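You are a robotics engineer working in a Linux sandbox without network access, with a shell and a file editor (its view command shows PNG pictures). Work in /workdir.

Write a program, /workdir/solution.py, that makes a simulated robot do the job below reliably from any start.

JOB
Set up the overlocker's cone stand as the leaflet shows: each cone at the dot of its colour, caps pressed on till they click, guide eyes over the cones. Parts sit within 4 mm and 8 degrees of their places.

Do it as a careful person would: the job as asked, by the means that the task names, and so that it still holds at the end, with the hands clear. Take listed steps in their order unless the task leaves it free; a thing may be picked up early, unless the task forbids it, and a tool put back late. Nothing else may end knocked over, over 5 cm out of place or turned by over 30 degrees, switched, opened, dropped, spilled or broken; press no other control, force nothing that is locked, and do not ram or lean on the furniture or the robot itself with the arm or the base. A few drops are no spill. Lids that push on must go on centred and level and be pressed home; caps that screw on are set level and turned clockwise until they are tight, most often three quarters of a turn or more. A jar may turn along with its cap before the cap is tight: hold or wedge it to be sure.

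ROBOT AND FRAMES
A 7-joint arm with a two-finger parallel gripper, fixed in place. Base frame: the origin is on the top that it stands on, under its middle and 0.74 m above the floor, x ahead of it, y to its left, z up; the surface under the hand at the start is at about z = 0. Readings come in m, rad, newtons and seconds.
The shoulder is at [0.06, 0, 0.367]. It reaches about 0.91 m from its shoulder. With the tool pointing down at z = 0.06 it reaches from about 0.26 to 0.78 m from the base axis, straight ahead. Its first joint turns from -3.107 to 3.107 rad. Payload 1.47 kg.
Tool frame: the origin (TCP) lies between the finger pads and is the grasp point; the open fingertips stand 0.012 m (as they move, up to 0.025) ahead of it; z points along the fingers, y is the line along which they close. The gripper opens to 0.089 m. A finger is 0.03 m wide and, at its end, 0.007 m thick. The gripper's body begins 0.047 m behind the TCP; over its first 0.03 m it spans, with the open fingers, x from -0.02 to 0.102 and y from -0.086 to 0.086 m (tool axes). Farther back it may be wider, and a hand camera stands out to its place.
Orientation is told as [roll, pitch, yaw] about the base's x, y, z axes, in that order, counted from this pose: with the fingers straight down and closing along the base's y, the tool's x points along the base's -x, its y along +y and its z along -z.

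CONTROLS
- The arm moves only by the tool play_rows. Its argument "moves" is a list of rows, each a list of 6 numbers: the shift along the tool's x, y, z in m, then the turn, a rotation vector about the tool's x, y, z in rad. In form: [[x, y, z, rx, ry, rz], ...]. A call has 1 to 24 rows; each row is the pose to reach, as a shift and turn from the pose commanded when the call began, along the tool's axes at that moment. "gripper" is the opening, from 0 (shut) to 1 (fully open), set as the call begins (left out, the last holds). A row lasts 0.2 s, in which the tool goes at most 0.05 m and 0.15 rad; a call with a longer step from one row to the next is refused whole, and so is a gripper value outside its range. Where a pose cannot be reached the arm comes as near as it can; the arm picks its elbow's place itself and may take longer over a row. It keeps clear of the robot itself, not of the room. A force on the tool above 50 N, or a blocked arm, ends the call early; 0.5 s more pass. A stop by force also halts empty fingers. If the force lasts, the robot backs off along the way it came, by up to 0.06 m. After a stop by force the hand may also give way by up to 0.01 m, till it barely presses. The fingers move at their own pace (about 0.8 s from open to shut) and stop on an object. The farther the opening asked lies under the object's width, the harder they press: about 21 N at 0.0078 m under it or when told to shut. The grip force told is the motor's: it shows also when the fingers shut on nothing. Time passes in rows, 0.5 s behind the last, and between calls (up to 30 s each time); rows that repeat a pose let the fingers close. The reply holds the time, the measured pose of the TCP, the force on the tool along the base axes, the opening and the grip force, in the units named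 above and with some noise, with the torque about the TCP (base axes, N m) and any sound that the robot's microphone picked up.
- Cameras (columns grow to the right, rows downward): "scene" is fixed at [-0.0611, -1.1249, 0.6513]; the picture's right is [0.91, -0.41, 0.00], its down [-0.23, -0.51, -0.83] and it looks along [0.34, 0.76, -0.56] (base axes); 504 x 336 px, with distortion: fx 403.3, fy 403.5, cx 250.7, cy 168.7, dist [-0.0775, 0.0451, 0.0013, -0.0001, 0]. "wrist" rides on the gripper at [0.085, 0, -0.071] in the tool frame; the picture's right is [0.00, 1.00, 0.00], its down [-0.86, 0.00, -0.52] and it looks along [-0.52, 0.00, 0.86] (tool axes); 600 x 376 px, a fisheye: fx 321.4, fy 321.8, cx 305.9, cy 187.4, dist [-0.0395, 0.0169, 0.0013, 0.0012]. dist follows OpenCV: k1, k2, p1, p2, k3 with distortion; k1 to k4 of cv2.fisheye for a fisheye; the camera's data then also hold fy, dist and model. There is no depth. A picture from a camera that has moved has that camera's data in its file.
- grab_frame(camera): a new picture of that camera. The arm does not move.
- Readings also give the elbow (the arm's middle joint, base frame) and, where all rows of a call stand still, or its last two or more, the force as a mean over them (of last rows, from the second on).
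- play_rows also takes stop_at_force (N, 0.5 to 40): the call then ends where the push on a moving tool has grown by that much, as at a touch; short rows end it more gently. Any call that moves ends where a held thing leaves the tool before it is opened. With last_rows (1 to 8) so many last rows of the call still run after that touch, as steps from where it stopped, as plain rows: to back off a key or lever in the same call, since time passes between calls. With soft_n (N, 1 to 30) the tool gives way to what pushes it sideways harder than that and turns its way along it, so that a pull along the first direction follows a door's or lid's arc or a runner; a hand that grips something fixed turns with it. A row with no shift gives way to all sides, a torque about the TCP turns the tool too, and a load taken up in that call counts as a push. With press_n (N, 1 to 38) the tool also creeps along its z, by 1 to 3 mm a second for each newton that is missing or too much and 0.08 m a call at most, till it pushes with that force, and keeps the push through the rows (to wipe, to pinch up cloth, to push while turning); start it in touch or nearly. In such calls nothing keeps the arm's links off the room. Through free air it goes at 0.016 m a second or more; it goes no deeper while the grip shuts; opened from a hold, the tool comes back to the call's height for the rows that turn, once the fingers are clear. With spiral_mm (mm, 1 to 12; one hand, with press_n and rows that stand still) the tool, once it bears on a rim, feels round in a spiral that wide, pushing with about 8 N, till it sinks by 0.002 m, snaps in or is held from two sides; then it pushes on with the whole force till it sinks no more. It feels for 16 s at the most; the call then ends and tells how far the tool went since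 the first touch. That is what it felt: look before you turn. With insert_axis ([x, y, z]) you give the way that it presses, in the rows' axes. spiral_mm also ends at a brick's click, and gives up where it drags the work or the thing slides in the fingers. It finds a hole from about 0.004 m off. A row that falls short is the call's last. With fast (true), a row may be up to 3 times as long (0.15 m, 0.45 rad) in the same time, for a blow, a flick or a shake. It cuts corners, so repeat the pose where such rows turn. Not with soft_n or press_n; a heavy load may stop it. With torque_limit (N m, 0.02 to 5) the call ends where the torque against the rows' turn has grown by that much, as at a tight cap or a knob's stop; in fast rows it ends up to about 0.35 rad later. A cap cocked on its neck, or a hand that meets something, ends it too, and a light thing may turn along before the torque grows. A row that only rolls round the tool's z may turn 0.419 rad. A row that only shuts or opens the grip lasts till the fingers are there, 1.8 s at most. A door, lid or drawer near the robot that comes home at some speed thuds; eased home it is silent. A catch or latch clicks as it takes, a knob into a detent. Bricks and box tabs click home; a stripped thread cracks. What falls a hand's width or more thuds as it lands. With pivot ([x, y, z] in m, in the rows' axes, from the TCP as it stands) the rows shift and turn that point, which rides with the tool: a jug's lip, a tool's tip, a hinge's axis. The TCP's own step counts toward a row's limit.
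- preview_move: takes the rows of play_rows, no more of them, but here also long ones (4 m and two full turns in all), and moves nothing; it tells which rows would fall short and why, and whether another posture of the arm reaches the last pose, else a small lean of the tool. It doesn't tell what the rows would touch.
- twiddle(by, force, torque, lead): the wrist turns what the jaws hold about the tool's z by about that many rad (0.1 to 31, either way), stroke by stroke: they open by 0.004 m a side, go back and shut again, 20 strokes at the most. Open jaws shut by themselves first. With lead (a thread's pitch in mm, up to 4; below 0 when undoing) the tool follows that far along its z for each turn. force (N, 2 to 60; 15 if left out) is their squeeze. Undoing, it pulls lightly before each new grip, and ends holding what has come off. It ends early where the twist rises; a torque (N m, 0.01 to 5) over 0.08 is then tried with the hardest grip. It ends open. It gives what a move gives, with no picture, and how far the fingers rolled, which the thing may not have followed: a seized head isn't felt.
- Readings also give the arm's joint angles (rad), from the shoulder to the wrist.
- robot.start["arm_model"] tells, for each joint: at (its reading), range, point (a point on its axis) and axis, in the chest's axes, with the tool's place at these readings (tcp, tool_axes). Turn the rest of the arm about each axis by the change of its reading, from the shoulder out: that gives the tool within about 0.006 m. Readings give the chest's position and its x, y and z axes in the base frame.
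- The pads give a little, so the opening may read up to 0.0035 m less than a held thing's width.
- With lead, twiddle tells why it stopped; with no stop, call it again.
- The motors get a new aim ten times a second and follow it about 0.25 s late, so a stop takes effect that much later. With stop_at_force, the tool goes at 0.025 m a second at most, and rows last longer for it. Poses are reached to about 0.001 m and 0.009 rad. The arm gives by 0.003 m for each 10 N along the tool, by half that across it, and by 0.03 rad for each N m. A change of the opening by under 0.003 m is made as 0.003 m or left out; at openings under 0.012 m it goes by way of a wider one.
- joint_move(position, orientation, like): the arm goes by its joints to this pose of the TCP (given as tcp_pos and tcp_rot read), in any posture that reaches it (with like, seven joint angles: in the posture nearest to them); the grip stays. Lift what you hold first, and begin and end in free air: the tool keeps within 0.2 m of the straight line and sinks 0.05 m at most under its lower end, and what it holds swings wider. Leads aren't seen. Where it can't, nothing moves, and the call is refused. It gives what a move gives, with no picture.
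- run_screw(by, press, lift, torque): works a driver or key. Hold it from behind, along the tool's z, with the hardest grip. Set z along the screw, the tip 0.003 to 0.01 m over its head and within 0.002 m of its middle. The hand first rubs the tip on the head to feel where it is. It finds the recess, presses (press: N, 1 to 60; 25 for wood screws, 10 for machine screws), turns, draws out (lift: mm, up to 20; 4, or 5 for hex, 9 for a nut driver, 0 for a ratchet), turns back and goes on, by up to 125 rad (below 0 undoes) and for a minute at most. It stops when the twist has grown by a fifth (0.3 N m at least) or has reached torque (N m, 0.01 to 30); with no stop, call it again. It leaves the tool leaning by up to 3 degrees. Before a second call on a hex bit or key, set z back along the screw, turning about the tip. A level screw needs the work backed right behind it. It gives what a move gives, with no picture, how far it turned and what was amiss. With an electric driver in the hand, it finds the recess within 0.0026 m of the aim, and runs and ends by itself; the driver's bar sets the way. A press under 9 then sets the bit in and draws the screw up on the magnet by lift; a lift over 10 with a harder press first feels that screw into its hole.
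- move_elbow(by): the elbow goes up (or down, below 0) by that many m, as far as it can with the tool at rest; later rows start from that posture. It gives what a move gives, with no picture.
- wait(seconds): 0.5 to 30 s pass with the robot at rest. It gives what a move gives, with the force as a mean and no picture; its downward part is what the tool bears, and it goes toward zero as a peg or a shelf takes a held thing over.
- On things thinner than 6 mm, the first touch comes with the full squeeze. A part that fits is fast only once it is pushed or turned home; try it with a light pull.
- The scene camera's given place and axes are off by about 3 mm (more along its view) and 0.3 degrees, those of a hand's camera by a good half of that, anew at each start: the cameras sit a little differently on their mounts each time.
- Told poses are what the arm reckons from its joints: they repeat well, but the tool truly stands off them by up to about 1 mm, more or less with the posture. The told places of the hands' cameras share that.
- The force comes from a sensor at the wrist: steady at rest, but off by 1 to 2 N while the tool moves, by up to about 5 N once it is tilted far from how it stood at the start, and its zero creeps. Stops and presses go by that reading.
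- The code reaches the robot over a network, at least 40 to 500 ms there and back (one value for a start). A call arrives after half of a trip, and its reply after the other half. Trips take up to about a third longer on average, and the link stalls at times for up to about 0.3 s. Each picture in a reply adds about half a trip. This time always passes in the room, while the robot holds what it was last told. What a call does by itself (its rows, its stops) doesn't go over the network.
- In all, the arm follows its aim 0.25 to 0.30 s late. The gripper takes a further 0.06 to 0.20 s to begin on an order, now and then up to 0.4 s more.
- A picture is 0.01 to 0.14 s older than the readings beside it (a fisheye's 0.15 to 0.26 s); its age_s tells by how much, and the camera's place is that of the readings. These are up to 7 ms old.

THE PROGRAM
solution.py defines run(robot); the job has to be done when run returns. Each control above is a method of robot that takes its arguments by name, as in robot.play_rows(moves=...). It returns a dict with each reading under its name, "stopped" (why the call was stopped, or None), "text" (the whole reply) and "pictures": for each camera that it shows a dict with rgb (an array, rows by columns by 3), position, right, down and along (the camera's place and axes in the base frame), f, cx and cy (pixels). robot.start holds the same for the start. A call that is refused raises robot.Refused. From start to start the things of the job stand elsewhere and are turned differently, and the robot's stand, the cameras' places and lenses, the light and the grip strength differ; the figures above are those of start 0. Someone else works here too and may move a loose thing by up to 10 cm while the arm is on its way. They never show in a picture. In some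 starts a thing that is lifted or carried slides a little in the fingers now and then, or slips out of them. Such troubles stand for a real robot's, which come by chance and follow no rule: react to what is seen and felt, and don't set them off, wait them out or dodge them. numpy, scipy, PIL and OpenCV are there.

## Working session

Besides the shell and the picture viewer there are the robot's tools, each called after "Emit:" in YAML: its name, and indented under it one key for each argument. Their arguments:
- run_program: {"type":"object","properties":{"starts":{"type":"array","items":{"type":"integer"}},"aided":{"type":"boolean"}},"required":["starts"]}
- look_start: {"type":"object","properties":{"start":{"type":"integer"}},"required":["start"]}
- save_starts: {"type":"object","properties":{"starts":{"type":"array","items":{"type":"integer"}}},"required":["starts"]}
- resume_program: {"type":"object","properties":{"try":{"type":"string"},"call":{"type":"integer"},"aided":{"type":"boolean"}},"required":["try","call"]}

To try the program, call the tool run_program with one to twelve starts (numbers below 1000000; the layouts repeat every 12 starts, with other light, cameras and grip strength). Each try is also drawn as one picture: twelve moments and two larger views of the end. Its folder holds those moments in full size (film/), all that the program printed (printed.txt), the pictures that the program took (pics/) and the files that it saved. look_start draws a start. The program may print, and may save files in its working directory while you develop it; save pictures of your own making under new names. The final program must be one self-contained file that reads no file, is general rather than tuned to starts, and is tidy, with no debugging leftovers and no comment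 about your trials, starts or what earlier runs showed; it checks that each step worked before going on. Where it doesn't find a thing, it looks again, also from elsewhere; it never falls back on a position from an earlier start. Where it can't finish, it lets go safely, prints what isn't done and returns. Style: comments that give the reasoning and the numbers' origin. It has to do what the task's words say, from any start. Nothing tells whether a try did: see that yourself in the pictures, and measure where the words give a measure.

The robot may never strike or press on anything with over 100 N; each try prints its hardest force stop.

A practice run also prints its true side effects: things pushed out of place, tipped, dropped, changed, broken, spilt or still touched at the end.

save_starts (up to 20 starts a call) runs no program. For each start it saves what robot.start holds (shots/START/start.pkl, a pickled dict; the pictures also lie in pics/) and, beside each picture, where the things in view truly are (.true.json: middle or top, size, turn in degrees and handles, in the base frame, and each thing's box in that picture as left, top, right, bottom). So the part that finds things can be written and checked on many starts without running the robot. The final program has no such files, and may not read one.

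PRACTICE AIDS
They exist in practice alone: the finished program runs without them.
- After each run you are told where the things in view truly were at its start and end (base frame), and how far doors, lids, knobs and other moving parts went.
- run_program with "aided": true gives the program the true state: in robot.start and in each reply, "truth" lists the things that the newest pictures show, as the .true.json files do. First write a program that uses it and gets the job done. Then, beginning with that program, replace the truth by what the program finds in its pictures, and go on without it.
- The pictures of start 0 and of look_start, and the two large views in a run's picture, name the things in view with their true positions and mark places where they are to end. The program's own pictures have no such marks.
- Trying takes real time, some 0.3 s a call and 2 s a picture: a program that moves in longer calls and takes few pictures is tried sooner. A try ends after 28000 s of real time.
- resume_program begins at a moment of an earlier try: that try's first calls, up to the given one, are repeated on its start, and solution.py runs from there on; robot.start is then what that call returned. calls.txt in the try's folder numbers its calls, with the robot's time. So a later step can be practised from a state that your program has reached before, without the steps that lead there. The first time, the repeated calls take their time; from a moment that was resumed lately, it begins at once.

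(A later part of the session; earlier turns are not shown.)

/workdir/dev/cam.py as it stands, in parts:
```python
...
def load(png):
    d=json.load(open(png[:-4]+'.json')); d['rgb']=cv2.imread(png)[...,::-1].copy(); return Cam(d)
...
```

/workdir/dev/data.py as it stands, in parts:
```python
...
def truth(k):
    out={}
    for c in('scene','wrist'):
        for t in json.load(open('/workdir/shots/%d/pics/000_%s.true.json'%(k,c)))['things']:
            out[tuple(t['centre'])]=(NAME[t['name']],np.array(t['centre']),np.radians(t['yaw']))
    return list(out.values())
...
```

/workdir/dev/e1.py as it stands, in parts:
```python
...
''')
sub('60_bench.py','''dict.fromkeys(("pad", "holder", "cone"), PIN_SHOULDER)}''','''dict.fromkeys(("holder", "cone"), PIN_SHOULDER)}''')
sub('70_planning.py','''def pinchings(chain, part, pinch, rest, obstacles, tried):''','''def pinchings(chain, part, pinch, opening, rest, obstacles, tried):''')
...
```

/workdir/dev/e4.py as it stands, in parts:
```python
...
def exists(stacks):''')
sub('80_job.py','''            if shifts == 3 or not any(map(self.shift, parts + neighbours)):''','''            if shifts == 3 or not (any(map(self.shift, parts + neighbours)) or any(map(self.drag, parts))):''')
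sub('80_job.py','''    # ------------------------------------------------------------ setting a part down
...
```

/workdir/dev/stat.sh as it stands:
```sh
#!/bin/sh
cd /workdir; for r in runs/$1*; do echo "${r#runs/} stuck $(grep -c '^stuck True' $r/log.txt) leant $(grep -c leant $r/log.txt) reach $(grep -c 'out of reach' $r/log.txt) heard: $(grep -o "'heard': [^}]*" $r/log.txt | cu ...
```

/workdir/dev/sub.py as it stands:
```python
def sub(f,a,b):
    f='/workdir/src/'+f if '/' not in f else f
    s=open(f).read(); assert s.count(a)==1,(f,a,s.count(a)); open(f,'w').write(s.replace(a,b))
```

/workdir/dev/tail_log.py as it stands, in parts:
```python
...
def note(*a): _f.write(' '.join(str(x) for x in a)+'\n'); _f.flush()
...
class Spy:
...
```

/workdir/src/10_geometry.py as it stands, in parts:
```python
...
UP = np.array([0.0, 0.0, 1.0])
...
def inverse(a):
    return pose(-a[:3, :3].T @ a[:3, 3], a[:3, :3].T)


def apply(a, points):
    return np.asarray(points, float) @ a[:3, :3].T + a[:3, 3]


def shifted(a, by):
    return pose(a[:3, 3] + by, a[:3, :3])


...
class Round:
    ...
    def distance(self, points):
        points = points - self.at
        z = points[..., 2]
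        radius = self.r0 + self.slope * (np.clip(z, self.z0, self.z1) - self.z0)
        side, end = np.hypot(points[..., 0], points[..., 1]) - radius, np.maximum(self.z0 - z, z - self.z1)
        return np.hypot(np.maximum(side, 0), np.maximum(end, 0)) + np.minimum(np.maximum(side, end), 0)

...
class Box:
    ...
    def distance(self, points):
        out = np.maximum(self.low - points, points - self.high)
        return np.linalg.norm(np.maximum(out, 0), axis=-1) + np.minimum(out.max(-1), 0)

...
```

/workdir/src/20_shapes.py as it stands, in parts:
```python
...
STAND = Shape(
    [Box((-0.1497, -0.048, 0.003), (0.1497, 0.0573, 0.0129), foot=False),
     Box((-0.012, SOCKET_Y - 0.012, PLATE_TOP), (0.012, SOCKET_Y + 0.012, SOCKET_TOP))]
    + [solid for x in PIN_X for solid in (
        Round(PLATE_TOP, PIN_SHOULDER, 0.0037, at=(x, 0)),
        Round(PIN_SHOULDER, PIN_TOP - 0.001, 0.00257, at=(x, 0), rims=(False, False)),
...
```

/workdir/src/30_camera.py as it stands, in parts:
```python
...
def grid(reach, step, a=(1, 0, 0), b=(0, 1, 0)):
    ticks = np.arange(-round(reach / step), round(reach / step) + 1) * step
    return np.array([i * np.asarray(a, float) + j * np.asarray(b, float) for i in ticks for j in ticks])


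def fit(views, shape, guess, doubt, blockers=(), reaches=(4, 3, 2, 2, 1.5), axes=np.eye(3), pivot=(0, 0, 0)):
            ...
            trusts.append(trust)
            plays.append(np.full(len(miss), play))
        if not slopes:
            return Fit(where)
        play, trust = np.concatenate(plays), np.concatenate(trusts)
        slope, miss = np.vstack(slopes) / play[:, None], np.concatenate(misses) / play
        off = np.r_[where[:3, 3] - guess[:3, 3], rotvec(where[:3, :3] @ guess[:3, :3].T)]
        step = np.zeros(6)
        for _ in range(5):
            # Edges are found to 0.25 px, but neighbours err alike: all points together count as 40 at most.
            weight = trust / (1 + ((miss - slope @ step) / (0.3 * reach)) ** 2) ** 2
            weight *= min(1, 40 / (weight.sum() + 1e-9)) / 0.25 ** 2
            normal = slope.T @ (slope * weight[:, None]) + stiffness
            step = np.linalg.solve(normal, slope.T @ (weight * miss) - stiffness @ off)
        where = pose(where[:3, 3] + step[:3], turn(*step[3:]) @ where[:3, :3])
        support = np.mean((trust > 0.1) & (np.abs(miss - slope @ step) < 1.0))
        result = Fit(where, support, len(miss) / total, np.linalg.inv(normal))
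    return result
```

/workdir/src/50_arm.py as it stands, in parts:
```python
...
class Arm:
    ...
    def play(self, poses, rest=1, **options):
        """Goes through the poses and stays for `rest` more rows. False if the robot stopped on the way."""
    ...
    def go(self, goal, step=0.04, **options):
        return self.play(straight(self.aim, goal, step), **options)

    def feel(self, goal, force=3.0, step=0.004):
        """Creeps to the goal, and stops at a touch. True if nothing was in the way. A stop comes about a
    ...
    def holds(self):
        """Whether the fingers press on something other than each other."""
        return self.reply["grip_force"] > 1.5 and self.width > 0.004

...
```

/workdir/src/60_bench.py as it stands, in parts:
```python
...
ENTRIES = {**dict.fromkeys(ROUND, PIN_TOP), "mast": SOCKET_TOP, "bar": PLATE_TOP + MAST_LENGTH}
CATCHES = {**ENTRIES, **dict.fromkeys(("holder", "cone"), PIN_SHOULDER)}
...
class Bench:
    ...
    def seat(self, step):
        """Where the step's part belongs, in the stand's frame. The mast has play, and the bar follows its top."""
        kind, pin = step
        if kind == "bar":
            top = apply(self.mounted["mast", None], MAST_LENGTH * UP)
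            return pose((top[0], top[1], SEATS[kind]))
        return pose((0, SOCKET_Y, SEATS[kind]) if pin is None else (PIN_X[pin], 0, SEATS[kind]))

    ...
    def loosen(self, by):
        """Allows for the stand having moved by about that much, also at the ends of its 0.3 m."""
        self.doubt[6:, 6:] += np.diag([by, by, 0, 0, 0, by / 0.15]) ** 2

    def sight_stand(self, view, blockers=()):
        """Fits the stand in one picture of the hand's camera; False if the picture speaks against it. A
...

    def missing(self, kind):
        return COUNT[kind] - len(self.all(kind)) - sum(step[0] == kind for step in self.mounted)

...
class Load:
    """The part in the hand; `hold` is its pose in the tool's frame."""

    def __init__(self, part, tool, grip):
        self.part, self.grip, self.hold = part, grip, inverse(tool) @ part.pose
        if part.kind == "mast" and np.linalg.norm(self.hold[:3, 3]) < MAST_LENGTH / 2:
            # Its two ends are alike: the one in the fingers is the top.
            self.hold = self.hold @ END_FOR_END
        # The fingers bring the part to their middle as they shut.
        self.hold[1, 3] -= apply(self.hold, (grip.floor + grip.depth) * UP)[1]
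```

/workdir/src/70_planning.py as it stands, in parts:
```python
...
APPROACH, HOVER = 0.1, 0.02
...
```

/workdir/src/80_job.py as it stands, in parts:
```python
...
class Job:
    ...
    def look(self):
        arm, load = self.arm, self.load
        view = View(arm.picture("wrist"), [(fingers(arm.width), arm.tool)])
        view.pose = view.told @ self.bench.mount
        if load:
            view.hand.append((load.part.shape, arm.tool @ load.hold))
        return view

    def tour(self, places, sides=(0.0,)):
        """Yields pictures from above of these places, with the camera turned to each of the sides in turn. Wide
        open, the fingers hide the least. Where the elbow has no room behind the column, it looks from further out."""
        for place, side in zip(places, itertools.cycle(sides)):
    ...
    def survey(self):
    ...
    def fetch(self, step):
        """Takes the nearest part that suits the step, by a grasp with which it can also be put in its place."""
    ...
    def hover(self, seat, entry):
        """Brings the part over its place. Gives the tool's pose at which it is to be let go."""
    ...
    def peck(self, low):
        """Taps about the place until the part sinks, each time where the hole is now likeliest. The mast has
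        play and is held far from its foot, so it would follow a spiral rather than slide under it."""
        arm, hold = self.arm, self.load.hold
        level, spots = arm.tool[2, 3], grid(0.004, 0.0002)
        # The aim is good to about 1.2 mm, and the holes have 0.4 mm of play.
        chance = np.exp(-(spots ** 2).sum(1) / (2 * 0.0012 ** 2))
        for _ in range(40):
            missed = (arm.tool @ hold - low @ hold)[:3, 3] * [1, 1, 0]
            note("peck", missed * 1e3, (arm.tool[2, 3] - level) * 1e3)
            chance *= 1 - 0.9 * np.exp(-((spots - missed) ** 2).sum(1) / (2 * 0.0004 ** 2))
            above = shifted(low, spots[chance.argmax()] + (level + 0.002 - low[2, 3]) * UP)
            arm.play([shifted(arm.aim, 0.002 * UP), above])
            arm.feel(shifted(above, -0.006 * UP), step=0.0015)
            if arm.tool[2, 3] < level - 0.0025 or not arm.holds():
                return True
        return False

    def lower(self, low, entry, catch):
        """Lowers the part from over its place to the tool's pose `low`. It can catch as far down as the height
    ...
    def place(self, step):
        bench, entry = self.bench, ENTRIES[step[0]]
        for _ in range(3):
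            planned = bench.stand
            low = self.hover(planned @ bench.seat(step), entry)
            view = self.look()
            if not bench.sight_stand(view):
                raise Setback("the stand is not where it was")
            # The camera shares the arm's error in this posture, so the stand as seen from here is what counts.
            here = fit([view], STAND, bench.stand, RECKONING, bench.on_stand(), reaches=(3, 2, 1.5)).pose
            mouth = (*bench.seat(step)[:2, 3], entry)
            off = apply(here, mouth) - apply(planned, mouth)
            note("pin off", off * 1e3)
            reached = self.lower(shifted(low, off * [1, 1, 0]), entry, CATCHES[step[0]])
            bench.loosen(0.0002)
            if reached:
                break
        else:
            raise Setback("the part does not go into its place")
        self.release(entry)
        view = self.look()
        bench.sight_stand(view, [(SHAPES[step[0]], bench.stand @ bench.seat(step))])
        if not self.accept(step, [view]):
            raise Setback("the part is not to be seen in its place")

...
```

```bash
cd /workdir && python3 - <<'EOF'
import json
last=None
for l in open('/workdir/runs/027_start78/truth.jsonl'):
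    d=json.loads(l)
    for x in d['truth']:
        if x['name']=='stand base':
            m=[v for k,v in x.items() if k not in('name','box')]
            if str(m)!=last: print(d['n'],str(m)[:100]); last=str(m)
EOF
grep -B22 'setback bar' runs/027_start24/log.txt | cut -c1-250 | grep -vE 'preview|grab|elbow'
```

```text
  628 play_rows 2 {'stop_at_force': 3.0} 1011.9 [0.3407, -0.347, 0.2286] [-0.002, 0.201, 1.574] F [-0.2, 0.2, -0.6] w 0.0099 20.9 q [-0.5  -0.02 -0.36  2.42 -0.24  0.6   0.91]  
  629 play_rows 12 {'stop_at_force': 3.0} 1014.2 [0.3405, -0.3473, 0.2032] [-0.002, 0.201, 1.574] F [-0.5, 0.0, -0.2] w 0.0099 21.2 q [-0.5   0.04 -0.36  2.44 -0.23  0.52  0.91] stopped in row 9: the force on the tool changed by as much as was asked;
foot [-0.0703 -0.3163  1.0378]
  630 play_rows 2 {'gripper': 0.2} 1015.6 [0.3406, -0.3473, 0.2031] [-0.002, 0.201, 1.574] F [-0.26, 0.03, -0.42] w 0.018 0.0 q [-0.5   0.04 -0.36  2.44 -0.23  0.52  0.91]  
  631 play_rows 6  1017.5 [0.3402, -0.3468, 0.2631] [-0.002, 0.201, 1.574] F [-0.33, 0.2, -0.41] w 0.018 0.0 q [-0.49 -0.1  -0.35  2.38 -0.25  0.71  0.9 ]  
sight stand support 0.98 seen 0.35 [-0.0554  0.0132 -0.0784  2.0493  5.8525 -0.2259]
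seated ('mast', None) support 0.89 seen 0.85 [-0.701  -0.5841  1.6282] 0.02550047837544456
  634 play_rows 9 {'gripper': 0.38} 1020.4 [0.1435, -0.351, 0.1619] [-0.002, -0.004, 1.174] F [-0.2, 0.1, -0.6] w 0.0339 0.1 q [-0.68 -0.05 -0.67  2.63 -0.05  0.55  0.66]  
swing [-0.68 -0.05 -0.67  2.63 -0.05  0.55  0.66] [-1.33 -0.04  0.    2.64 -0.    0.54  0.63] 0.03
  635 joint_move 0  1022.1 [0.1443, -0.3509, 0.1612] [-0.002, -0.002, 1.176] F [-0.3, 0.1, -0.2] w 0.0339 0.0 q [-0.98 -0.04 -0.36  2.64 -0.02  0.54  0.64]  
  636 play_rows 1  1022.9 [0.1443, -0.351, 0.1615] [-0.004, 0.0, 1.176] F [-0.13, 0.03, -0.41] w 0.0339 0.0 q [-0.98 -0.04 -0.36  2.64 -0.02  0.54  0.64]  
  637 play_rows 4 {'gripper': 0.38} 1024.4 [0.1437, -0.3507, 0.1279] [-0.004, 0.0, 1.176] F [-0.1, -0.25, -0.96] w 0.0339 0.0 q [-0.97  0.08 -0.35  2.65  0.07  0.42  0.57]  
== fetch bar [ 0.1443 -0.3505  0.    ] [-1.3348  0.3605  0.028  -0.633  -0.     -0.    ] 
   confirm bar [ 0.1447 -0.3513] moved 0.9 1 support 0.79 like 0.45
   hole -0.02918458
  639 play_rows 2  1025.6 [0.1443, -0.3511, 0.0775] [-0.002, -0.002, 1.176] F [-0.1, 0.1, -0.4] w 0.0339 0.0 q [-1.03  0.27 -0.26  2.63  0.28  0.26  0.42]  
  640 play_rows 13 {'stop_at_force': 4} 1028.4 [0.1445, -0.3514, 0.0425] [-0.002, -0.002, 1.176] F [-0.2, 0.6, 0.7] w 0.0339 0.1 q [-1.11  0.4  -0.15  2.6   0.38  0.16  0.34] stopped in row 11: the force on the tool changed by as much as was asked; t
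  641 play_rows 7  1030.5 [0.1443, -0.3511, 0.1465] [-0.004, 0.0, 1.176] F [-0.3, 0.3, -0.7] w 0.0339 0.0 q [-0.92  0.01 -0.41  2.64  0.02  0.49  0.62]  
!! setback bar the hand did not get down to the part
```

```bash
cd /workdir && grep -E '^sight stand|^== p|^spiral|^foot' runs/027_start78/log.txt | tr -d '[]' | awk '/^sight/{ if ($7*$7+$8*$8>2.0) print NR": "$0; next} /^== p/{p=$0} /^spiral/{print NR": "substr(p,1,60)" | "f" | "$0} /^foot/{f=$0}' | cut -c1-200
```

```text
1: sight stand support 0.92 seen 1.00  1.9817 -0.4665 -0.9165 -0.1414  0.1998  1.1175
2: sight stand support 0.94 seen 1.00 -1.9334  0.2439 -0.1896 -0.7743 -1.3174 -0.5358
6: sight stand support 0.93 seen 0.95  0.2456 -1.3944 -0.8866 -2.6977 -2.8457  1.6489
22: == place pad  0.6052 -0.1831  0.0142 -0.3234  0.5786  0.1285 | foot -0.2216 -0.131  14.0067 | spiral -6.1248 -1.0773 -5.7328
23: sight stand support 0.86 seen 0.45  -0.3827  -1.5157   0.8518  -1.3217  -1.5619 -13.4403
25: sight stand support 0.88 seen 0.33 -1.9093 -1.3811 -0.147  -0.7505  1.4687 -4.2739
27: sight stand support 0.91 seen 0.29 -1.1561 -0.904   0.0696 -1.2553  1.2081 -3.3362
29: sight stand support 0.96 seen 0.34 -1.5141 -0.2243  0.0852  0.5034  1.0033 -2.3071
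64: == place cap  0.503  -0.082   0.0991 -0.1848  0.4575  0.132  | foot -0.5616 -0.4983 14.511  | spiral -0.5637  0.295   1.311 
70: == place cap  0.5533 -0.1335  0.0991 -0.264   0.5153  0.133  | foot  0.019   0.4052 14.7098 | spiral -0.5503  0.0879  1.2056
74: sight stand support 0.79 seen 0.32  1.414  -0.9504  1.0689  8.6377 -8.3834 -0.9984
76: == place cap  0.6032 -0.1849  0.0991 -0.3279  0.5742  0.1287 | foot -0.1319  0.4746 15.1029 | spiral -1.2053  0.8777  1.3003
80: sight stand support 1.00 seen 0.06   0.826    1.2051  -0.6909  16.2782 -23.878   -0.5467
```

```bash
cd /workdir/dev && python3 - <<'EOF'
from sub import sub
sub('80_job.py','''        for _ in range(3):
            if not any(map(self.shift, [part for part in bench.loose if part.astray and part.kind != "mast"])):
                break
''','''        for _ in range(5):
            strays = [part for part in bench.loose if part.astray and part.kind != "mast"]
            # What lies on the plate would get under the next part, so it has to go even if no pinch reaches it.
            if not (any(map(self.shift, strays)) or any(map(self.drag, filter(bench.on_plate, strays)))):
                break
''')
sub('60_bench.py','''    def missing(self, kind):''','''    def on_plate(self, part):
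        return STAND.distance(apply(inverse(self.stand), part.middle)) < 0.02

    def missing(self, kind):''')
sub('80_job.py','''        arm, hold = self.arm, self.load.hold
        level, spots = arm.tool[2, 3], grid(0.004, 0.0002)
        # The aim is good to about 1.2 mm, and the holes have 0.4 mm of play.
        chance = np.exp(-(spots ** 2).sum(1) / (2 * 0.0012 ** 2))
        for _ in range(40):
            missed = (arm.tool @ hold - low @ hold)[:3, 3] * [1, 1, 0]
            note("peck", missed * 1e3, (arm.tool[2, 3] - level) * 1e3)
            chance *= 1 - 0.9 * np.exp(-((spots - missed) ** 2).sum(1) / (2 * 0.0004 ** 2))
''','''        arm, load = self.arm, self.load
        level, spots = arm.tool[2, 3], grid(0.005, 0.0002)
        for _ in range(40):
            load.misses.append((arm.tool @ load.hold)[:2, 3])
            apart = spots[:, None, :2] + (low @ load.hold)[:2, 3] - load.misses
            note("peck", (arm.tool @ load.hold - low @ load.hold)[:2, 3] * 1e3, (arm.tool[2, 3] - level) * 1e3)
            # The aim is good to about 1.2 mm, and the holes have 0.4 mm of play.
            chance = (np.exp(-(spots ** 2).sum(1) / (2 * 0.0012 ** 2))
                      * np.prod(1 - 0.9 * np.exp(-(apart ** 2).sum(2) / (2 * 0.0004 ** 2)), 1))
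''')
sub('60_bench.py','''    """The part in the hand; `hold` is its pose in the tool's frame."""

    def __init__(self, part, tool, grip):
        self.part, self.grip, self.hold = part, grip, inverse(tool) @ part.pose
''','''    """The part in the hand; `hold` is its pose in the tool's frame, `misses` are places where it would not go in."""

    def __init__(self, part, tool, grip):
        self.part, self.grip, self.hold, self.misses = part, grip, inverse(tool) @ part.pose, []
''')
EOF
cd .. && dev/build.sh; sed -n 1,30p src/10_geometry.py; cat dev/exp_drop.py; cat dev/bx.sh
```

```text
  1967  14094 109634 solution.py
import contextlib
import heapq
import itertools

import cv2
import numpy as np
from scipy import ndimage
from scipy.spatial.transform import Rotation

UP = np.array([0.0, 0.0, 1.0])


# ---------------------------------------------------------------- poses (4 x 4 matrices)

def pose(position=(0, 0, 0), rotation=np.eye(3)):
    out = np.eye(4)
    out[:3, :3], out[:3, 3] = rotation, position
    return out


def inverse(a):
    return pose(-a[:3, :3].T @ a[:3, 3], a[:3, :3].T)


def apply(a, points):
    return np.asarray(points, float) @ a[:3, :3].T + a[:3, 3]


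def shifted(a, by):
    return pose(a[:3, 3] + by, a[:3, :3])


def run(robot):
    import traceback
    robot=Spy(robot); job=Job(robot); arm,bench=job.arm,job.bench
    rng=np.random.default_rng(int(abs(arm.tool[0,3])*1e5))
    job.survey()
    steps=[s for k in ('cone','holder','cap','bar','mast') for s in STEPS if s[0]==k]+[('pad',0),('pad',3)]
    bench.mounted={}
    for step in steps:
        try:
            job.tried=[]; kind=step[0]
            if kind=='bar': bench.mounted['mast',None]=pose((0,SOCKET_Y,PLATE_TOP))
            seat=bench.stand@bench.seat(step)
            early=rng.random()<0.25 and kind!='mast'
            if early:
                w=job.withdraw
                def wd(by=0.06):
                    job.withdraw=w
                    if by!=0.06: return w(by)
                    s=shifted(arm.aim,0.004*UP); way=[s]+straight(s,backed(s,0.06),0.02); k=rng.integers(2,4)
                    arm.play(way[:k],rest=0); arm.play(way[k:],gripper=share_of(job.load.grip.width+0.004)); return True
                job.withdraw=wd
            try: job.fetch(step)
            except Setback as e:
                note('!! fetch',e)
                if not job.load: continue
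            finally: bench.mounted={}
            load=job.load
            if not early:
                stack=next(placings(arm.chain,kind,load.hold,seat,ENTRIES[kind],bench.things()))
                path=route(arm,stack[-1],job.hull(),bench.things())
                k=int(rng.integers(1,max(2,len(path)-1)))
                arm.play(path[:k],rest=0); arm.play(path[k:],gripper=share_of(load.grip.width+0.004))
            where=(arm.tool@load.hold)[:3,3]
            note('== dropped',kind,'early' if early else (k,len(path)),load.part.pose[:3,3],where)
            job.load=None; arm.grip(load.grip.open); arm.go(shifted(arm.aim,0.08*UP)); robot.wait(seconds=3)
            list(job.tour([(load.part.pose[:3,3]+where)/2*[1,1,0]],(-0.8,0.8)))
        except Exception: note(traceback.format_exc())
    robot.grab_frame(camera='scene')
    list(job.tour(job.along_stand((-0.34,-0.12,0.12,0.34))))
#!/bin/sh
# bx.sh experiment.py 'python lines'
cd /workdir && (cat src/*.py dev/tail_log.py; echo "$2"; cat dev/$1) > solution.py && python3 -m py_compile solution.py && rm -rf __pycache__ && wc solution.py
```

Emit:
run_program:
  starts: [70,77]
  aided: true

```text
start 70: the program ran to its end; ended at 921 s after 488 calls; force stops 0; side effects: none; picture: runs/028_start70/film.png
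truly, at the start (base frame, m): felt pad middle [0.554, 0.369, 0.004], turned -136.0 degrees; cone holder middle [0.489, 0.44, 0.019], turned -161.0 degrees; thread cone middle [0.384, -0.039, 0.038], turned -114.0 degrees; felt pad middle [0.297, 0.051, 0.004], turned -133.0 degrees; cone holder middle [0.247, 0.118, 0.019], turned -112.0 degrees; thread cone middle [0.311, -0.093, 0.038], turned -159.0 degrees; felt pad middle [0.648, 0.382, 0.004], turned -118.0 degrees; cone holder middle [0.606, 0.436, 0.019], turned -163.0 degrees; thread cone middle [0.672, 0.27, 0.038], turned -123.0 degrees; felt pad middle [0.243, -0.046, 0.004], turned -140.0 degrees; cone holder middle [0.16, -0.001, 0.019], turned -137.0 degrees; thread cone middle [0.73, 0.335, 0.038], turned -139.0 degrees; mast middle [0.232, -0.145, 0.106], turned -132.0 degrees; thread guide bar middle [0.347, 0.259, 0.009], turned -117.0 degrees; cone cap middle [0.51, 0.547, 0.01], turned -107.0 degrees; cone cap middle [0.619, 0.567, 0.01], turned -114.0 degrees
truly, at the end (base frame, m): felt pad middle [0.535, 0.254, 0.018], turned -128.0 degrees; thread cone middle [0.535, 0.254, 0.06], turned -99.0 degrees; felt pad middle [0.485, 0.203, 0.018], turned -93.0 degrees; thread cone middle [0.485, 0.203, 0.06], turned -115.0 degrees; thread cone middle [0.433, 0.152, 0.06], turned -138.0 degrees; thread cone middle [0.383, 0.102, 0.06], turned -94.0 degrees; mast middle [0.489, 0.148, 0.114], turned -45.0 degrees; thread guide bar middle [0.474, 0.162, 0.209], turned -135.0 degrees; cone cap middle [0.484, 0.203, 0.109], turned -122.0 degrees; cone cap middle [0.383, 0.101, 0.109], turned -69.0 degrees; cone cap middle [0.535, 0.254, 0.109], turned -73.0 degrees; cone cap middle [0.434,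 0.152, 0.109], turned -101.0 degrees; leaflet middle [0.668, 0.053, 0.133], turned -137.0 degrees; stand base middle [0.463, 0.174, 0.058], turned -135.0 degrees
pad on pin 1: the fingers did not shut on the part
pad on pin 3: a part is not where it was
The cone stand is set up.

start 77: the program ran to its end; ended at 1101 s after 557 calls; force stops 0; side effects: none; picture: runs/028_start77/film.png
truly, at the start (base frame, m): felt pad middle [0.59, 0.292, 0.004], turned -145.0 degrees; cone holder middle [0.515, 0.345, 0.019], turned -121.0 degrees; thread cone middle [0.341, -0.093, 0.038], turned -136.0 degrees; felt pad middle [0.25, 0.035, 0.004], turned -142.0 degrees; cone holder middle [0.224, 0.166, 0.019], turned -123.0 degrees; thread cone middle [0.295, -0.158, 0.038], turned -165.0 degrees; felt pad middle [0.638, 0.391, 0.004], turned -134.0 degrees; cone holder middle [0.492, 0.46, 0.019], turned -159.0 degrees; thread cone middle [0.695, 0.17, 0.038], turned -106.0 degrees; felt pad middle [0.232, -0.048, 0.004], turned -130.0 degrees; cone holder middle [0.157, -0.064, 0.019], turned -126.0 degrees; thread cone middle [0.749, 0.257, 0.038], turned -118.0 degrees; mast middle [0.224, -0.211, 0.106], turned -149.0 degrees; thread guide bar middle [0.374, 0.258, 0.009], turned -132.0 degrees; cone cap middle [0.583, 0.467, 0.01], turned -153.0 degrees; cone cap middle [0.74, 0.464, 0.01], turned -122.0 degrees
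truly, at the end (base frame, m): felt pad middle [0.535, 0.183, 0.018], turned 163.0 degrees; thread cone middle [0.535, 0.182, 0.06], turned -106.0 degrees; thread cone middle [0.484, 0.131, 0.06], turned -120.0 degrees; felt pad middle [0.382, 0.031, 0.018], turned -153.0 degrees; thread cone middle [0.434, 0.081, 0.06], turned -107.0 degrees; thread cone middle [0.383, 0.03, 0.06], turned -44.0 degrees; mast middle [0.489, 0.077, 0.114], turned -45.0 degrees; thread guide bar middle [0.475, 0.091, 0.209], turned -135.0 degrees; cone cap middle [0.434, 0.081, 0.109], turned 178.0 degrees; cone cap middle [0.383, 0.03, 0.109], turned -76.0 degrees; cone cap middle [0.484, 0.132, 0.109], turned -115.0 degrees; cone cap middle [0.535, 0.183, 0.109], turned -133.0 degrees; stand base middle [0.463, 0.103, 0.058], turned -135.0 degrees; leaflet middle [0.617, -0.133, 0.133], turned -142.0 degrees
The cone stand is set up.
```

```bash
cd /workdir && dev/stat.sh 028; grep -vE '^\s+[0-9]+ (grab|preview|play|joint)|elbow room|^swing|confirm' runs/028_start77/log.txt | awk '/== fetch mast/{f++} f>=1{print}' | awk '/^peck/{n++; if(n>2 && n%13) next} {print}' | cut -c1-170 | head -24; cat dev/exp_job.py; grep -h '^== ' runs/028_start77/log.txt | wc -l
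```

```text
028_start70 stuck 0 leant 0 reach 2 heard:  4 'snap'  noroute 3 spirals 1 pecks 1 drags 0
028_start77 stuck 0 leant 0 reach 2 heard:  4 'snap'  noroute 3 spirals 11 pecks 55 drags 0
== fetch mast [ 0.2233 -0.2122  0.0066] [-0.9155  0.2698  0.1939 -0.1055  0.1997 -0.0002] 
   mast 0.9236111111111112 [ 1.0785 -0.0923 -0.1963]
== place mast [0.4886 0.0759 0.0142] [ 0.178   0.4369  0.2013  0.6117  0.1948 -0.0042] foot 0.014200095544322222
sight stand support 0.89 seen 0.26 [-0.1764 -0.7813  0.8021 -1.6076  2.0687 -3.6455]
pin off [-0.1751 -0.7297  0.8487]
foot [-0.4422 -0.3689 31.5935]
peck [-0.3422 -0.3689] 0.0
peck [0.9983 2.5147] -1.5000000000000013
peck [0.68  0.217] 0.0
peck [0.1157 0.252 ] 0.0
peck [-0.32   0.417] -0.09999999999998899
== place mast [0.4886 0.0758 0.0142] [ 0.1777  0.4368  0.2013  0.6108  0.1948 -0.0042] foot 0.014200095544322222
sight stand support 0.95 seen 0.25 [-0.3547 -0.4619  0.2885 -2.2232 -0.1643 -1.9632]
pin off [-0.3897 -0.4345  0.2886]
foot [ 0.1804 -1.2008 31.4058]
peck [-0.5196 -0.3008] 0.0
foot [ 1.5054  2.9264 -0.709 ]
sight stand support 0.89 seen 0.27 [-0.0248 -0.462   0.5587 -3.0838  1.0236 -1.5011]
seated ('mast', None) support 0.91 seen 0.83 [1.3329 0.5609 0.6229] 0.01502163095638288
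== fetch bar [0.3889 0.2427 0.    ] [0.6357 0.4087 0.028  0.1964 0.     0.    ] 
   hole -0.045702696
== place bar [0.4889 0.0752 0.2002] [0.1743 0.4361 0.2287 0.6071 0.002  0.004 ] foot 0.2002000955483664
sight stand support 1.00 seen 0.12 [ -0.039   -0.6104   1.051  -27.6822 -21.106   -0.0581]
pin off [-0.123  -0.2877  0.2029]
class Job:
    def __init__(self, robot):
        self.arm, self.bench = Arm(robot), Bench()

    def look(self):
        view = View(self.arm.picture("wrist"), [(fingers(self.arm.width), self.arm.tool)])
        view.pose = view.told @ self.bench.mount
        return view

    def unwind(self):
        arm = self.arm
        here = polar(arm.aim)
        high = np.array([here[0], 0.45, 0.36, 0, 0, 0])
        arm.play(curved([here, np.r_[here[0], np.clip(here[1], 0.35, 0.7), max(0.36, here[2]), here[3:]], np.r_[high[:3], here[3], 0, 0]]), rest=0)
        arm.swing_to(from_polar(*high))

    def survey(self):
        arm, bench = self.arm, self.bench
        start = arm.robot.start["pictures"]
        first = View(start["wrist"], [(fingers(arm.width), arm.tool)])
        bench.find_stand([View(start["scene"]), first])
        bench.sight_stand(first)
        self.unwind()
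        places = sorted((apply(bench.stand, (u, -0.02, 0)) for u in (-0.34, -0.12, 0.12, 0.34)), key=lambda place: heading(place - AXIS))
        middle = bench.stand[:3, 3]
        views = []
        for goal in [overlook(middle, side) for side in (-1.6, 1.6)] + [overlook(place) for place in places]:
            arm.play(curved([polar(arm.aim), polar(goal)]), rest=2)
            views.append(self.look())
            f = bench.sight_stand(views[-1]); note('sight', f.support, f.seen, bench.mount[:3, 3] * 1e3, bench.stand[:2, 3])
        for view in views:
            view.pose = view.told @ bench.mount
        bench.read_stand(views)
        bench.update(views, middle, 0.55)
        note('missing', {k: bench.missing(k) for k in COUNT})

    def travel(self, goal, points, part, **options):
        path = route(self.arm, goal, points, self.bench.things(part))
        if path is None or not self.arm.allows(path):
            raise Setback("no route %s" % (path is None))
        if not self.arm.play(path, rest=2, **options):
            raise Setback("stopped")

    def fetch(self, part, seat):
        arm, bench, grip = self.arm, self.bench, GRIPS[part.kind]
        if abs(arm.joints[2]) > 0.5:
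            self.unwind()
        stack = next(s for s in grasps(arm.chain, bench, part) if next(placings(arm.chain, bench, part, inverse(s[0]) @ part.pose, seat), None) is not None)
        held = inverse(stack[0]) @ part.pose
        note('== fetch', part.kind, part.pose[:3, 3], polar(stack[0]))
        self.travel(stack[-1], np.vstack([HAND.skin, grip.open.skin]), None, gripper=(grip.width + 0.014) / FULL_OPENING)
        for stage in (0, 1):
            view = self.look()
            if part.kind == "mast":
                f = fit([view], part.shape, part.pose, (0.002, 0.002, 0.001, 0.005, 0.005, 0.03), bench.things(part)); note('mast', f.support, f.seen, (f.pose - part.pose)[:3, 3]*1e3)
                if stage == 0: part.pose = f.pose
            else:
                seen = bench.confirm(part.kind, part.pose, [view], part)
                if seen: part.pose = seen.pose
            if stage == 0:
                goal = part.pose @ inverse(held)
                arm.go(backed(goal, 0.05), rest=0)
                arm.feel(goal)
        arm.grip(max(grip.width - 0.009, 0))
        held = inverse(arm.tool) @ part.pose
        note('held', held[:3, 3] * 1e3)
        held[:3, 3] -= np.array([0, 1, 0]) * apply(held, (grip.floor + grip.depth) * UP)[1]
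        if part.kind == "mast":
            arm.feel(shifted(arm.aim, 0.035 * UP), 10)
        else:
            arm.go(backed(shifted(arm.aim, 0.003 * UP), 0.06), 0.02)
        bench.loose.remove(part)
        return held

    def sight_held(self, part, held):
        arm, bench = self.arm, self.bench
        view = self.look()
        guess = arm.tool @ held
        stand = bench.sight_stand(view, [(part.shape, guess)] + [(p.shape, p.pose) for p in bench.mounted])
        across = arm.tool[:3, 1]
        axes = np.c_[np.cross(across, guess[:3, 2]), across, guess[:3, 2]]
        found = fit([view], part.shape, guess, (0.003, 0.0005, 0.001, 0.01, 0.03, 1e-5 if part.kind in ROUND else 0.02), axes=axes)
        note('in hand', 'support %.2f seen %.2f' % (found.support, found.seen), 'shift', (found.pose - guess)[:3, 3] @ axes * 1e3, 'turn', rotvec(found.pose[:3, :3] @ guess[:3, :3].T) @ axes,
             'sd', np.sqrt(np.diag(np.kron(np.eye(2), axes).T @ found.spread @ np.kron(np.eye(2), axes))) * 1e3)
        note('stand', 'support %.2f seen %.2f' % (stand.support, stand.seen), (stand.pose - bench.stand)[:3, 3] @ axes * 1e3, rotvec(stand.pose[:3, :3] @ bench.stand[:3, :3].T) @ axes, 'mount', bench.mount[:3, 3] * 1e3)
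        return inverse(arm.tool) @ found.pose, stand

    def place(self, part, held, spot):
        arm, bench, grip = self.arm, self.bench, GRIPS[part.kind]
        seat = bench.stand @ pose((*spot, SEATS[part.kind]))
        stack = next(placings(arm.chain, bench, part, held, seat))
        note('== place', part.kind, spot, polar(stack[0]), 'foot', (stack[0] @ held)[2, 3])
        self.travel(stack[-1], np.vstack([HAND.skin, grip.loose.skin, apply(held, part.shape.skin)]), part)
        target = stack[0] @ held
        held, stand = self.sight_held(part, held)
        entry = ENTRIES[part.kind]
        off = apply(stand.pose, (*spot, entry)) - apply(seat, (entry - seat[2, 3]) * UP)
        note('pin off', off * 1e3)
        if stand.support > 0.7 and stand.seen > 0.2:
            target = shifted(target, off * [1, 1, 0])
        low = target @ inverse(held)
        arm.go(shifted(low, (entry + 0.004 - target[2, 3]) * UP))
        foot = lambda: (arm.tool @ held)[:3, 3] * 1e3 - target[:3, 3] * [1e3, 1e3, 0]
        note('foot', foot())
        extra = 0 if part.kind == "pad" else 0.004
        free = arm.feel(shifted(low, -extra * UP), 3)
        note('felt', free, foot())
        self.look()
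        axis = (arm.aim[:3, :3].T @ -UP).tolist()
        if part.kind == "cap":
            arm.play([arm.aim] * 10, press_n=30, insert_axis=axis, spiral_mm=3); note('pressed', foot(), arm.reply['text'][-400:])
            self.look()
        elif foot()[2] > target[2, 3] * 1e3 + 5:
            arm.play([arm.aim] * 4, press_n=6, spiral_mm=3, insert_axis=axis); note('spiral', foot(), arm.reply['text'][-400:])
            self.look()
        arm.grip(grip.width + 0.008)
        arm.go(shifted(arm.aim, max(stack[-1][2, 3] - arm.aim[2, 3], 0.05) * UP), 0.02, rest=2)
        self.look()
        part.pose = seat
        bench.mounted.append(part)


def run(robot):
    robot = Spy(robot)
    job = Job(robot)
    bench = job.bench
    try:
        job.survey()
        for kind, pins in (("pad", (0, 1, 2, 3)), ("holder", (0, 1, 2, 3)), ("cone", (0, 1, 2, 3)), ("cap", (0, 1, 2, 3)), ("mast", [None]), ("bar", [None])):
            for pin in pins:
                spot = (0, SOCKET_Y) if pin is None else (PIN_X[pin], 0)
                parts = bench.all(kind)
                part = min(parts, key=lambda p: abs(wrap(p.hue - bench.hues[pin])) if kind == "cone" else np.linalg.norm(p.pose[:3, 3] - apply(bench.stand, (*spot, 0))))
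                held = job.fetch(part, bench.stand @ pose((*spot, SEATS[kind])))
                job.place(part, held, spot)
    except Exception:
        import traceback; note(traceback.format_exc())
41
```

```bash
cd /workdir && for r in 027 028; do grep -E '^== p|^spiral|^foot|^pin off' runs/${r}_start77/log.txt | tr -d '[]' | awk '/^== place/{if(o)print o; o=sprintf("%-6s side %5.2f tilt %5.2f",$3,$10,$11)} /^pin off/{o=o sprintf(" off(%.1f %.1f)",$3,$4)} /^foot/{o=o sprintf(" f(%.1f %.1f %.0f)",$2,$3,$4)} /^spiral/{o=o sprintf(" S(%.1f %.1f)",$2,$3)} END{print o}' | cut -c1-150; echo; done; grep -E '^sight stand' runs/028_start77/log.txt | head -8; grep -A3 'peck \[0.9983' runs/028_start77/log.txt | cut -c1-200;  grep -B3 'peck \[0.9983' runs/028_start77/log.txt | cut -c1-200
```

```text
pad    side -0.10 tilt  0.00 off(-0.6 -0.2) f(-0.7 0.7 6)
pad    side -0.04 tilt  0.50 off(-0.7 -0.3) f(-0.4 -0.2 15) S(-2.6 1.2)
pad    side  0.05 tilt  0.50 off(-0.5 -0.2) f(0.2 0.7 15) S(-1.1 0.9)
pad    side -0.09 tilt  0.00 off(0.2 0.2) f(0.6 0.6 15) S(-1.1 2.0)
holder side -0.11 tilt -0.00 off(0.3 0.1) f(0.3 0.8 76) S(0.1 2.0)
holder side -0.04 tilt  0.35 off(-0.1 -0.1) f(-0.3 0.6 90) f(-0.6 0.2 76) S(-1.2 1.5)
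holder side -0.72 tilt  0.65 off(-1.0 0.9) f(-0.6 0.3 86) S(-0.3 0.8) f(-0.2 0.6 12) f(0.0 -0.0 -0)
holder side -0.09 tilt -0.00 off(0.5 -0.2) f(0.7 0.6 91) S(0.0 1.8) f(0.5 1.9 -1)
cone   side -0.10 tilt  0.20 off(-0.2 -0.4) f(0.5 1.1 -1)
cone   side -0.03 tilt  0.20 off(0.6 0.1) f(0.2 0.9 -1)
cone   side  0.05 tilt  0.00 off(0.5 0.2) f(-0.7 0.6 10)
cone   side  1.48 tilt -0.21 off(0.1 1.1) f(0.1 -0.4 -0)
cap    side -0.10 tilt -0.20 off(1.2 0.0) f(0.4 -0.5 16) S(-0.7 1.0)
cap    side -0.03 tilt -0.35 off(0.2 -0.3) f(-0.2 -0.2 16) S(-0.5 1.7)
cap    side  0.05 tilt -0.00 off(-0.4 -0.2) f(2.1 0.2 16) S(-1.2 1.5)
cap    side  1.25 tilt -0.65 off(0.2 1.1) f(-0.4 0.4 1)
mast   side  0.60 tilt  0.20 off(-0.4 -1.0) f(-0.1 -0.9 32)
mast   side  0.60 tilt  0.20 off(-0.1 -0.6) f(-0.5 0.6 32)
mast   side  0.60 tilt  0.20 off(-0.2 -0.5) f(-0.3 0.3 32)
mast   side -0.12 tilt  0.19 f(0.4 -1.5 -1)
mast   side  0.61 tilt  0.20 off(-0.3 0.2) f(-1.0 -0.5 32) f(2.0 1.8 -0)
bar    side  0.61 tilt -0.00 off(-0.0 -0.0) f(-0.4 0.5 0)

pad    side -0.10 tilt -0.01 off(-0.3 0.3) f(-0.1 1.0 -0)
pad    side -0.04 tilt  0.49 off(-0.8 -0.4) f(0.3 0.4 15) S(-0.9 0.9)
pad    side  0.05 tilt  0.50 off(-0.5 -0.2) f(0.6 -0.4 15) S(-0.3 1.2)
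pad    side -0.09 tilt -0.00 off(-0.0 0.1) f(0.6 -0.1 15) S(-0.6 1.0)
holder side -0.10 tilt  0.00 off(0.4 0.0) f(0.0 1.1 76) S(0.1 2.1)
holder side -0.04 tilt  0.35 off(-0.4 -0.1) f(0.3 0.3 91) f(-0.6 0.6 76) S(-0.4 1.1)
holder side -0.72 tilt  0.65 off(-1.1 0.9) f(-0.1 0.2 76) S(0.8 1.5) f(1.2 1.7 -1)
holder side -0.09 tilt -0.00 off(0.5 0.2) f(0.3 -0.1 91) S(-0.6 1.4) f(-0.7 1.6 0)
cone   side -0.10 tilt  0.20 off(-0.1 -0.3) f(-0.0 0.4 8) f(-0.5 0.6 -0)
cone   side -0.03 tilt  0.20 off(0.4 0.0) f(0.2 0.9 8)
cone   side  0.05 tilt -0.00 off(0.7 0.2) f(-0.5 0.7 7)
cone   side  1.49 tilt -0.20 off(0.2 1.0) f(0.1 -0.1 -0)
cap    side -0.10 tilt -0.20 off(1.2 -0.1) f(-0.2 0.5 15) S(-1.1 1.5)
cap    side -0.04 tilt -0.35 off(0.3 -0.2) f(-0.3 0.7 15) S(0.1 1.4)
cap    side  0.05 tilt  0.00 off(-0.5 -0.2) f(0.5 -0.3 16) S(-1.3 1.7)
cap    side  1.24 tilt -0.65 off(0.1 1.2) f(0.4 0.3 15) S(-0.3 0.4)
mast   side  0.61 tilt  0.19 off(-0.2 -0.7) f(-0.4 -0.4 32)
mast   side  0.61 tilt  0.19 off(-0.4 -0.4) f(0.2 -1.2 31) f(1.5 2.9 -1)
bar    side  0.61 tilt  0.00 off(-0.1 -0.3) f(0.8 0.8 -0)

sight stand support 0.94 seen 1.00 [-7.28    6.5763 -2.2571 -9.2149 -3.4188 -3.273 ]
sight stand support 0.95 seen 1.00 [-0.9995 -1.3874 -0.0084 -9.1945  2.6739 -0.4188]
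sight stand support 0.97 seen 0.15 [  0.3662  -0.4168  -0.344   -0.6763 -12.756    2.301 ]
sight stand support 0.94 seen 0.84 [ 0.1432 -0.8713  0.5285 -5.6433  2.2618  0.5434]
sight stand support 0.94 seen 0.99 [ 0.1284 -0.0394 -0.7593 -5.9515 -1.4572  0.1551]
sight stand support 0.95 seen 1.00 [-0.3956  1.5199 -1.7823 -3.007  -4.3564 -1.4952]
sight stand support 0.86 seen 0.37 [ -0.092    0.1094  -0.014   -1.1136 -16.9754   0.3617]
sight stand support 0.89 seen 0.51 [-0.5495 -0.3716 -0.1909 -2.6339  0.517  -0.4234]
peck [0.9983 2.5147] -1.5000000000000013
  410 play_rows 3  849.0 [0.4905, 0.0776, 0.2345] [0.004, -0.194, -2.346] F [0.1, 0.0, -0.2] w 0.0101 27.5 q [ 0.06  0.13  0.17  2.14 -0.15  1.04 -0.48]  
  411 play_rows 5 {'stop_at_force': 3.0} 851.1 [0.4908, 0.0783, 0.2313] [0.002, -0.192, -2.344] F [-0.1, 0.5, 0.4] w 0.0101 27.4 q [ 0.06  0.14  0.17  2.14 -0.15  1.03 -0.48] stopped in row 5: the for
peck [1.0983 2.3147] -1.5999999999999903
peck [-0.3422 -0.3689] 0.0
  408 play_rows 3  845.3 [0.49, 0.0779, 0.2352] [0.004, -0.194, -2.344] F [0.1, -0.1, -0.1] w 0.0101 27.5 q [ 0.06  0.13  0.17  2.14 -0.15  1.04 -0.48]  
  409 play_rows 5 {'stop_at_force': 3.0} 847.5 [0.4907, 0.0785, 0.2314] [0.002, -0.192, -2.344] F [0.0, 0.5, 0.4] w 0.0101 27.4 q [ 0.06  0.14  0.17  2.14 -0.15  1.03 -0.48] stopped in row 5: the forc
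peck [0.9983 2.5147] -1.5000000000000013
```

```bash
cd /workdir && grep -B6 -A24 -m1 '^peck' runs/028_start77/log.txt | sed -e "s/{'stop_at_force': 3.0}/SF/" -e 's/ w 0.*q / q /' -e 's/stopped in row \([0-9]*\).*/STOP \1/' | cut -c1-170
```

```text
sight stand support 0.89 seen 0.26 [-0.1764 -0.7813  0.8021 -1.6076  2.0687 -3.6455]
pin off [-0.1751 -0.7297  0.8487]
  405 play_rows 1  838.4 [0.4888, 0.0755, 0.2534] [0.003, -0.194, -2.354] F [0.0, -0.1, -0.1] q [ 0.06  0.1   0.17  2.12 -0.14  1.09 -0.48]  
  406 play_rows 14 SF 842.0 [0.4894, 0.076, 0.2329] [0.003, -0.194, -2.353] F [0.0, -0.2, 0.9] q [ 0.06  0.13  0.17  2.15 -0.15  1.03 -0.47] STOP 13
foot [-0.4422 -0.3689 31.5935]
  407 play_rows 6 SF 843.8 [0.4895, 0.076, 0.2329] [0.003, -0.194, -2.353] F [0.0, -0.1, 0.8] q [ 0.06  0.13  0.17  2.15 -0.15  1.03 -0.47] STOP 4
peck [-0.3422 -0.3689] 0.0
  408 play_rows 3  845.3 [0.49, 0.0779, 0.2352] [0.004, -0.194, -2.344] F [0.1, -0.1, -0.1] q [ 0.06  0.13  0.17  2.14 -0.15  1.04 -0.48]  
  409 play_rows 5 SF 847.5 [0.4907, 0.0785, 0.2314] [0.002, -0.192, -2.344] F [0.0, 0.5, 0.4] q [ 0.06  0.14  0.17  2.14 -0.15  1.03 -0.48] STOP 5
peck [0.9983 2.5147] -1.5000000000000013
  410 play_rows 3  849.0 [0.4905, 0.0776, 0.2345] [0.004, -0.194, -2.346] F [0.1, 0.0, -0.2] q [ 0.06  0.13  0.17  2.14 -0.15  1.04 -0.48]  
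  411 play_rows 5 SF 851.1 [0.4908, 0.0783, 0.2313] [0.002, -0.192, -2.344] F [-0.1, 0.5, 0.4] q [ 0.06  0.14  0.17  2.14 -0.15  1.03 -0.48] STOP 5
peck [1.0983 2.3147] -1.5999999999999903
  412 play_rows 3  852.6 [0.4907, 0.0781, 0.2345] [0.004, -0.194, -2.346] F [-0.1, -0.1, -0.1] q [ 0.06  0.13  0.17  2.14 -0.15  1.04 -0.48]  
  413 play_rows 4 SF 854.6 [0.4905, 0.0775, 0.2316] [0.002, -0.19, -2.353] F [0.0, 0.5, 0.6] q [ 0.06  0.13  0.17  2.15 -0.15  1.03 -0.47] STOP 4
peck [1.0549 1.7917] -1.2999999999999956
  414 play_rows 3  856.1 [0.4893, 0.0765, 0.2348] [0.007, -0.199, -2.355] F [0.1, 0.0, -0.1] q [ 0.06  0.13  0.17  2.14 -0.15  1.04 -0.47]  
  415 play_rows 5 SF 857.9 [0.4897, 0.0767, 0.2333] [0.007, -0.199, -2.355] F [-0.2, 0.2, 0.5] q [ 0.06  0.13  0.17  2.14 -0.15  1.04 -0.47] STOP 4
peck [-0.2843 -0.848 ] 0.40000000000001146
  416 play_rows 3  859.5 [0.4898, 0.0767, 0.2349] [0.007, -0.197, -2.355] F [0.0, 0.0, -0.2] q [ 0.06  0.13  0.17  2.14 -0.15  1.04 -0.47]  
  417 play_rows 5 SF 861.2 [0.4898, 0.0766, 0.2331] [0.007, -0.199, -2.355] F [-0.1, -0.1, 0.6] q [ 0.06  0.13  0.17  2.14 -0.15  1.04 -0.47] STOP 4
peck [-0.1843 -0.948 ] 0.20000000000000573
  418 play_rows 3  862.8 [0.4898, 0.0765, 0.235] [0.007, -0.197, -2.355] F [0.0, -0.1, 0.1] q [ 0.06  0.13  0.17  2.14 -0.15  1.04 -0.47]  
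  419 play_rows 5 SF 864.5 [0.4904, 0.0767, 0.2331] [0.007, -0.199, -2.355] F [0.0, -0.1, 0.6] q [ 0.06  0.13  0.17  2.14 -0.15  1.04 -0.47] STOP 4
peck [ 0.4157 -0.848 ] 0.20000000000000573
  420 play_rows 3  866.1 [0.49, 0.0765, 0.2351] [0.007, -0.197, -2.355] F [0.1, -0.1, -0.1] q [ 0.06  0.13  0.17  2.14 -0.15  1.04 -0.47]  
  421 play_rows 5 SF 867.9 [0.4905, 0.0768, 0.2331] [0.007, -0.199, -2.355] F [-0.1, 0.0, 0.7] q [ 0.06  0.13  0.17  2.14 -0.15  1.04 -0.47] STOP 4
peck [ 0.5157 -0.748 ] 0.20000000000000573
  422 play_rows 3  869.5 [0.4902, 0.0768, 0.2347] [0.007, -0.197, -2.355] F [-0.2, 0.0, -0.1] q [ 0.06  0.13  0.17  2.14 -0.15  1.04 -0.47]  
  423 play_rows 5 SF 871.3 [0.4904, 0.0767, 0.2331] [0.007, -0.199, -2.355] F [-0.4, -0.1, 0.6] q [ 0.06  0.13  0.17  2.14 -0.15  1.04 -0.47] STOP 5
peck [ 0.4157 -0.848 ] 0.20000000000000573
```

```bash
cd /workdir/dev && python3 - <<'EOF'
from sub import sub
sub('80_job.py','''            load.misses.append((arm.tool @ load.hold)[:2, 3])
            apart = spots[:, None, :2] + (low @ load.hold)[:2, 3] - load.misses
''','''            load.misses.append((arm.tool @ load.hold)[:2, 3])
            apart = spots[:, None, :2] + (low @ load.hold)[:2, 3] - load.misses
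''')
sub('80_job.py','''            # The aim is good to about 1.2 mm, and the holes have 0.4 mm of play.
            chance = (np.exp(-(spots ** 2).sum(1) / (2 * 0.0012 ** 2))
                      * np.prod(1 - 0.9 * np.exp(-(apart ** 2).sum(2) / (2 * 0.0004 ** 2)), 1))
            above = shifted(low, spots[chance.argmax()] + (level + 0.002 - low[2, 3]) * UP)
            arm.play([shifted(arm.aim, 0.002 * UP), above])
            arm.feel(shifted(above, -0.006 * UP), step=0.0015)
''','''            # The aim is good to about 1.5 mm; under a push of 8 N a hole draws the part in from 0.6 mm off.
            chance = (np.exp(-(spots ** 2).sum(1) / (2 * 0.0015 ** 2))
                      * np.prod(1 - 0.9 * np.exp(-(apart ** 2).sum(2) / (2 * 0.0006 ** 2)), 1))
            above = shifted(low, spots[chance.argmax()] + (level + 0.002 - low[2, 3]) * UP)
            # The arm gets there only to within a millimetre, so the spot aimed at is struck off as well.
            load.misses.append((above @ load.hold)[:2, 3])
            arm.play([shifted(arm.aim, (level + 0.002 - arm.aim[2, 3]) * UP), above])
            arm.feel(shifted(above, -0.008 * UP), 8, 0.0015)
''')
EOF
cat > exp_peck.py <<'EOF'
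def run(robot):
    import traceback
    robot=Spy(robot); job=Job(robot); arm,bench=job.arm,job.bench
    rng=np.random.default_rng(1)
    try:
        job.survey()
        for step in (('mast',None),('bar',None)):
            job.tried=[]; job.fetch(step); entry=ENTRIES[step[0]]
            for size in (0,1.5,1.5,2.5,2.5,2.5,3.5,3.5):
                low=job.hover(bench.stand@bench.seat(step),entry)
                a=rng.random()*6.28; off=size*1e-3*np.array([np.cos(a),np.sin(a),0])
                job.load.misses=[]
                ok=job.lower(shifted(low,off),entry,CATCHES[step[0]])
                note('RESULT',step[0],size,ok,len(job.load.misses)//2,(arm.tool@job.load.hold-low@job.load.hold)[:3,3]*1e3,arm.holds())
                if ok: arm.go(shifted(arm.aim,(entry+HOVER-(arm.tool@job.load.hold)[2,3])*UP),0.005)
                bench.loosen(0.001); bench.sight_stand(job.look())
            job.load.misses=[]
            job.place(step)
    except Exception: note(traceback.format_exc())
EOF
cd .. && dev/bx.sh exp_peck.py ""
```

```text
  1989  14169 110860 solution.py
```

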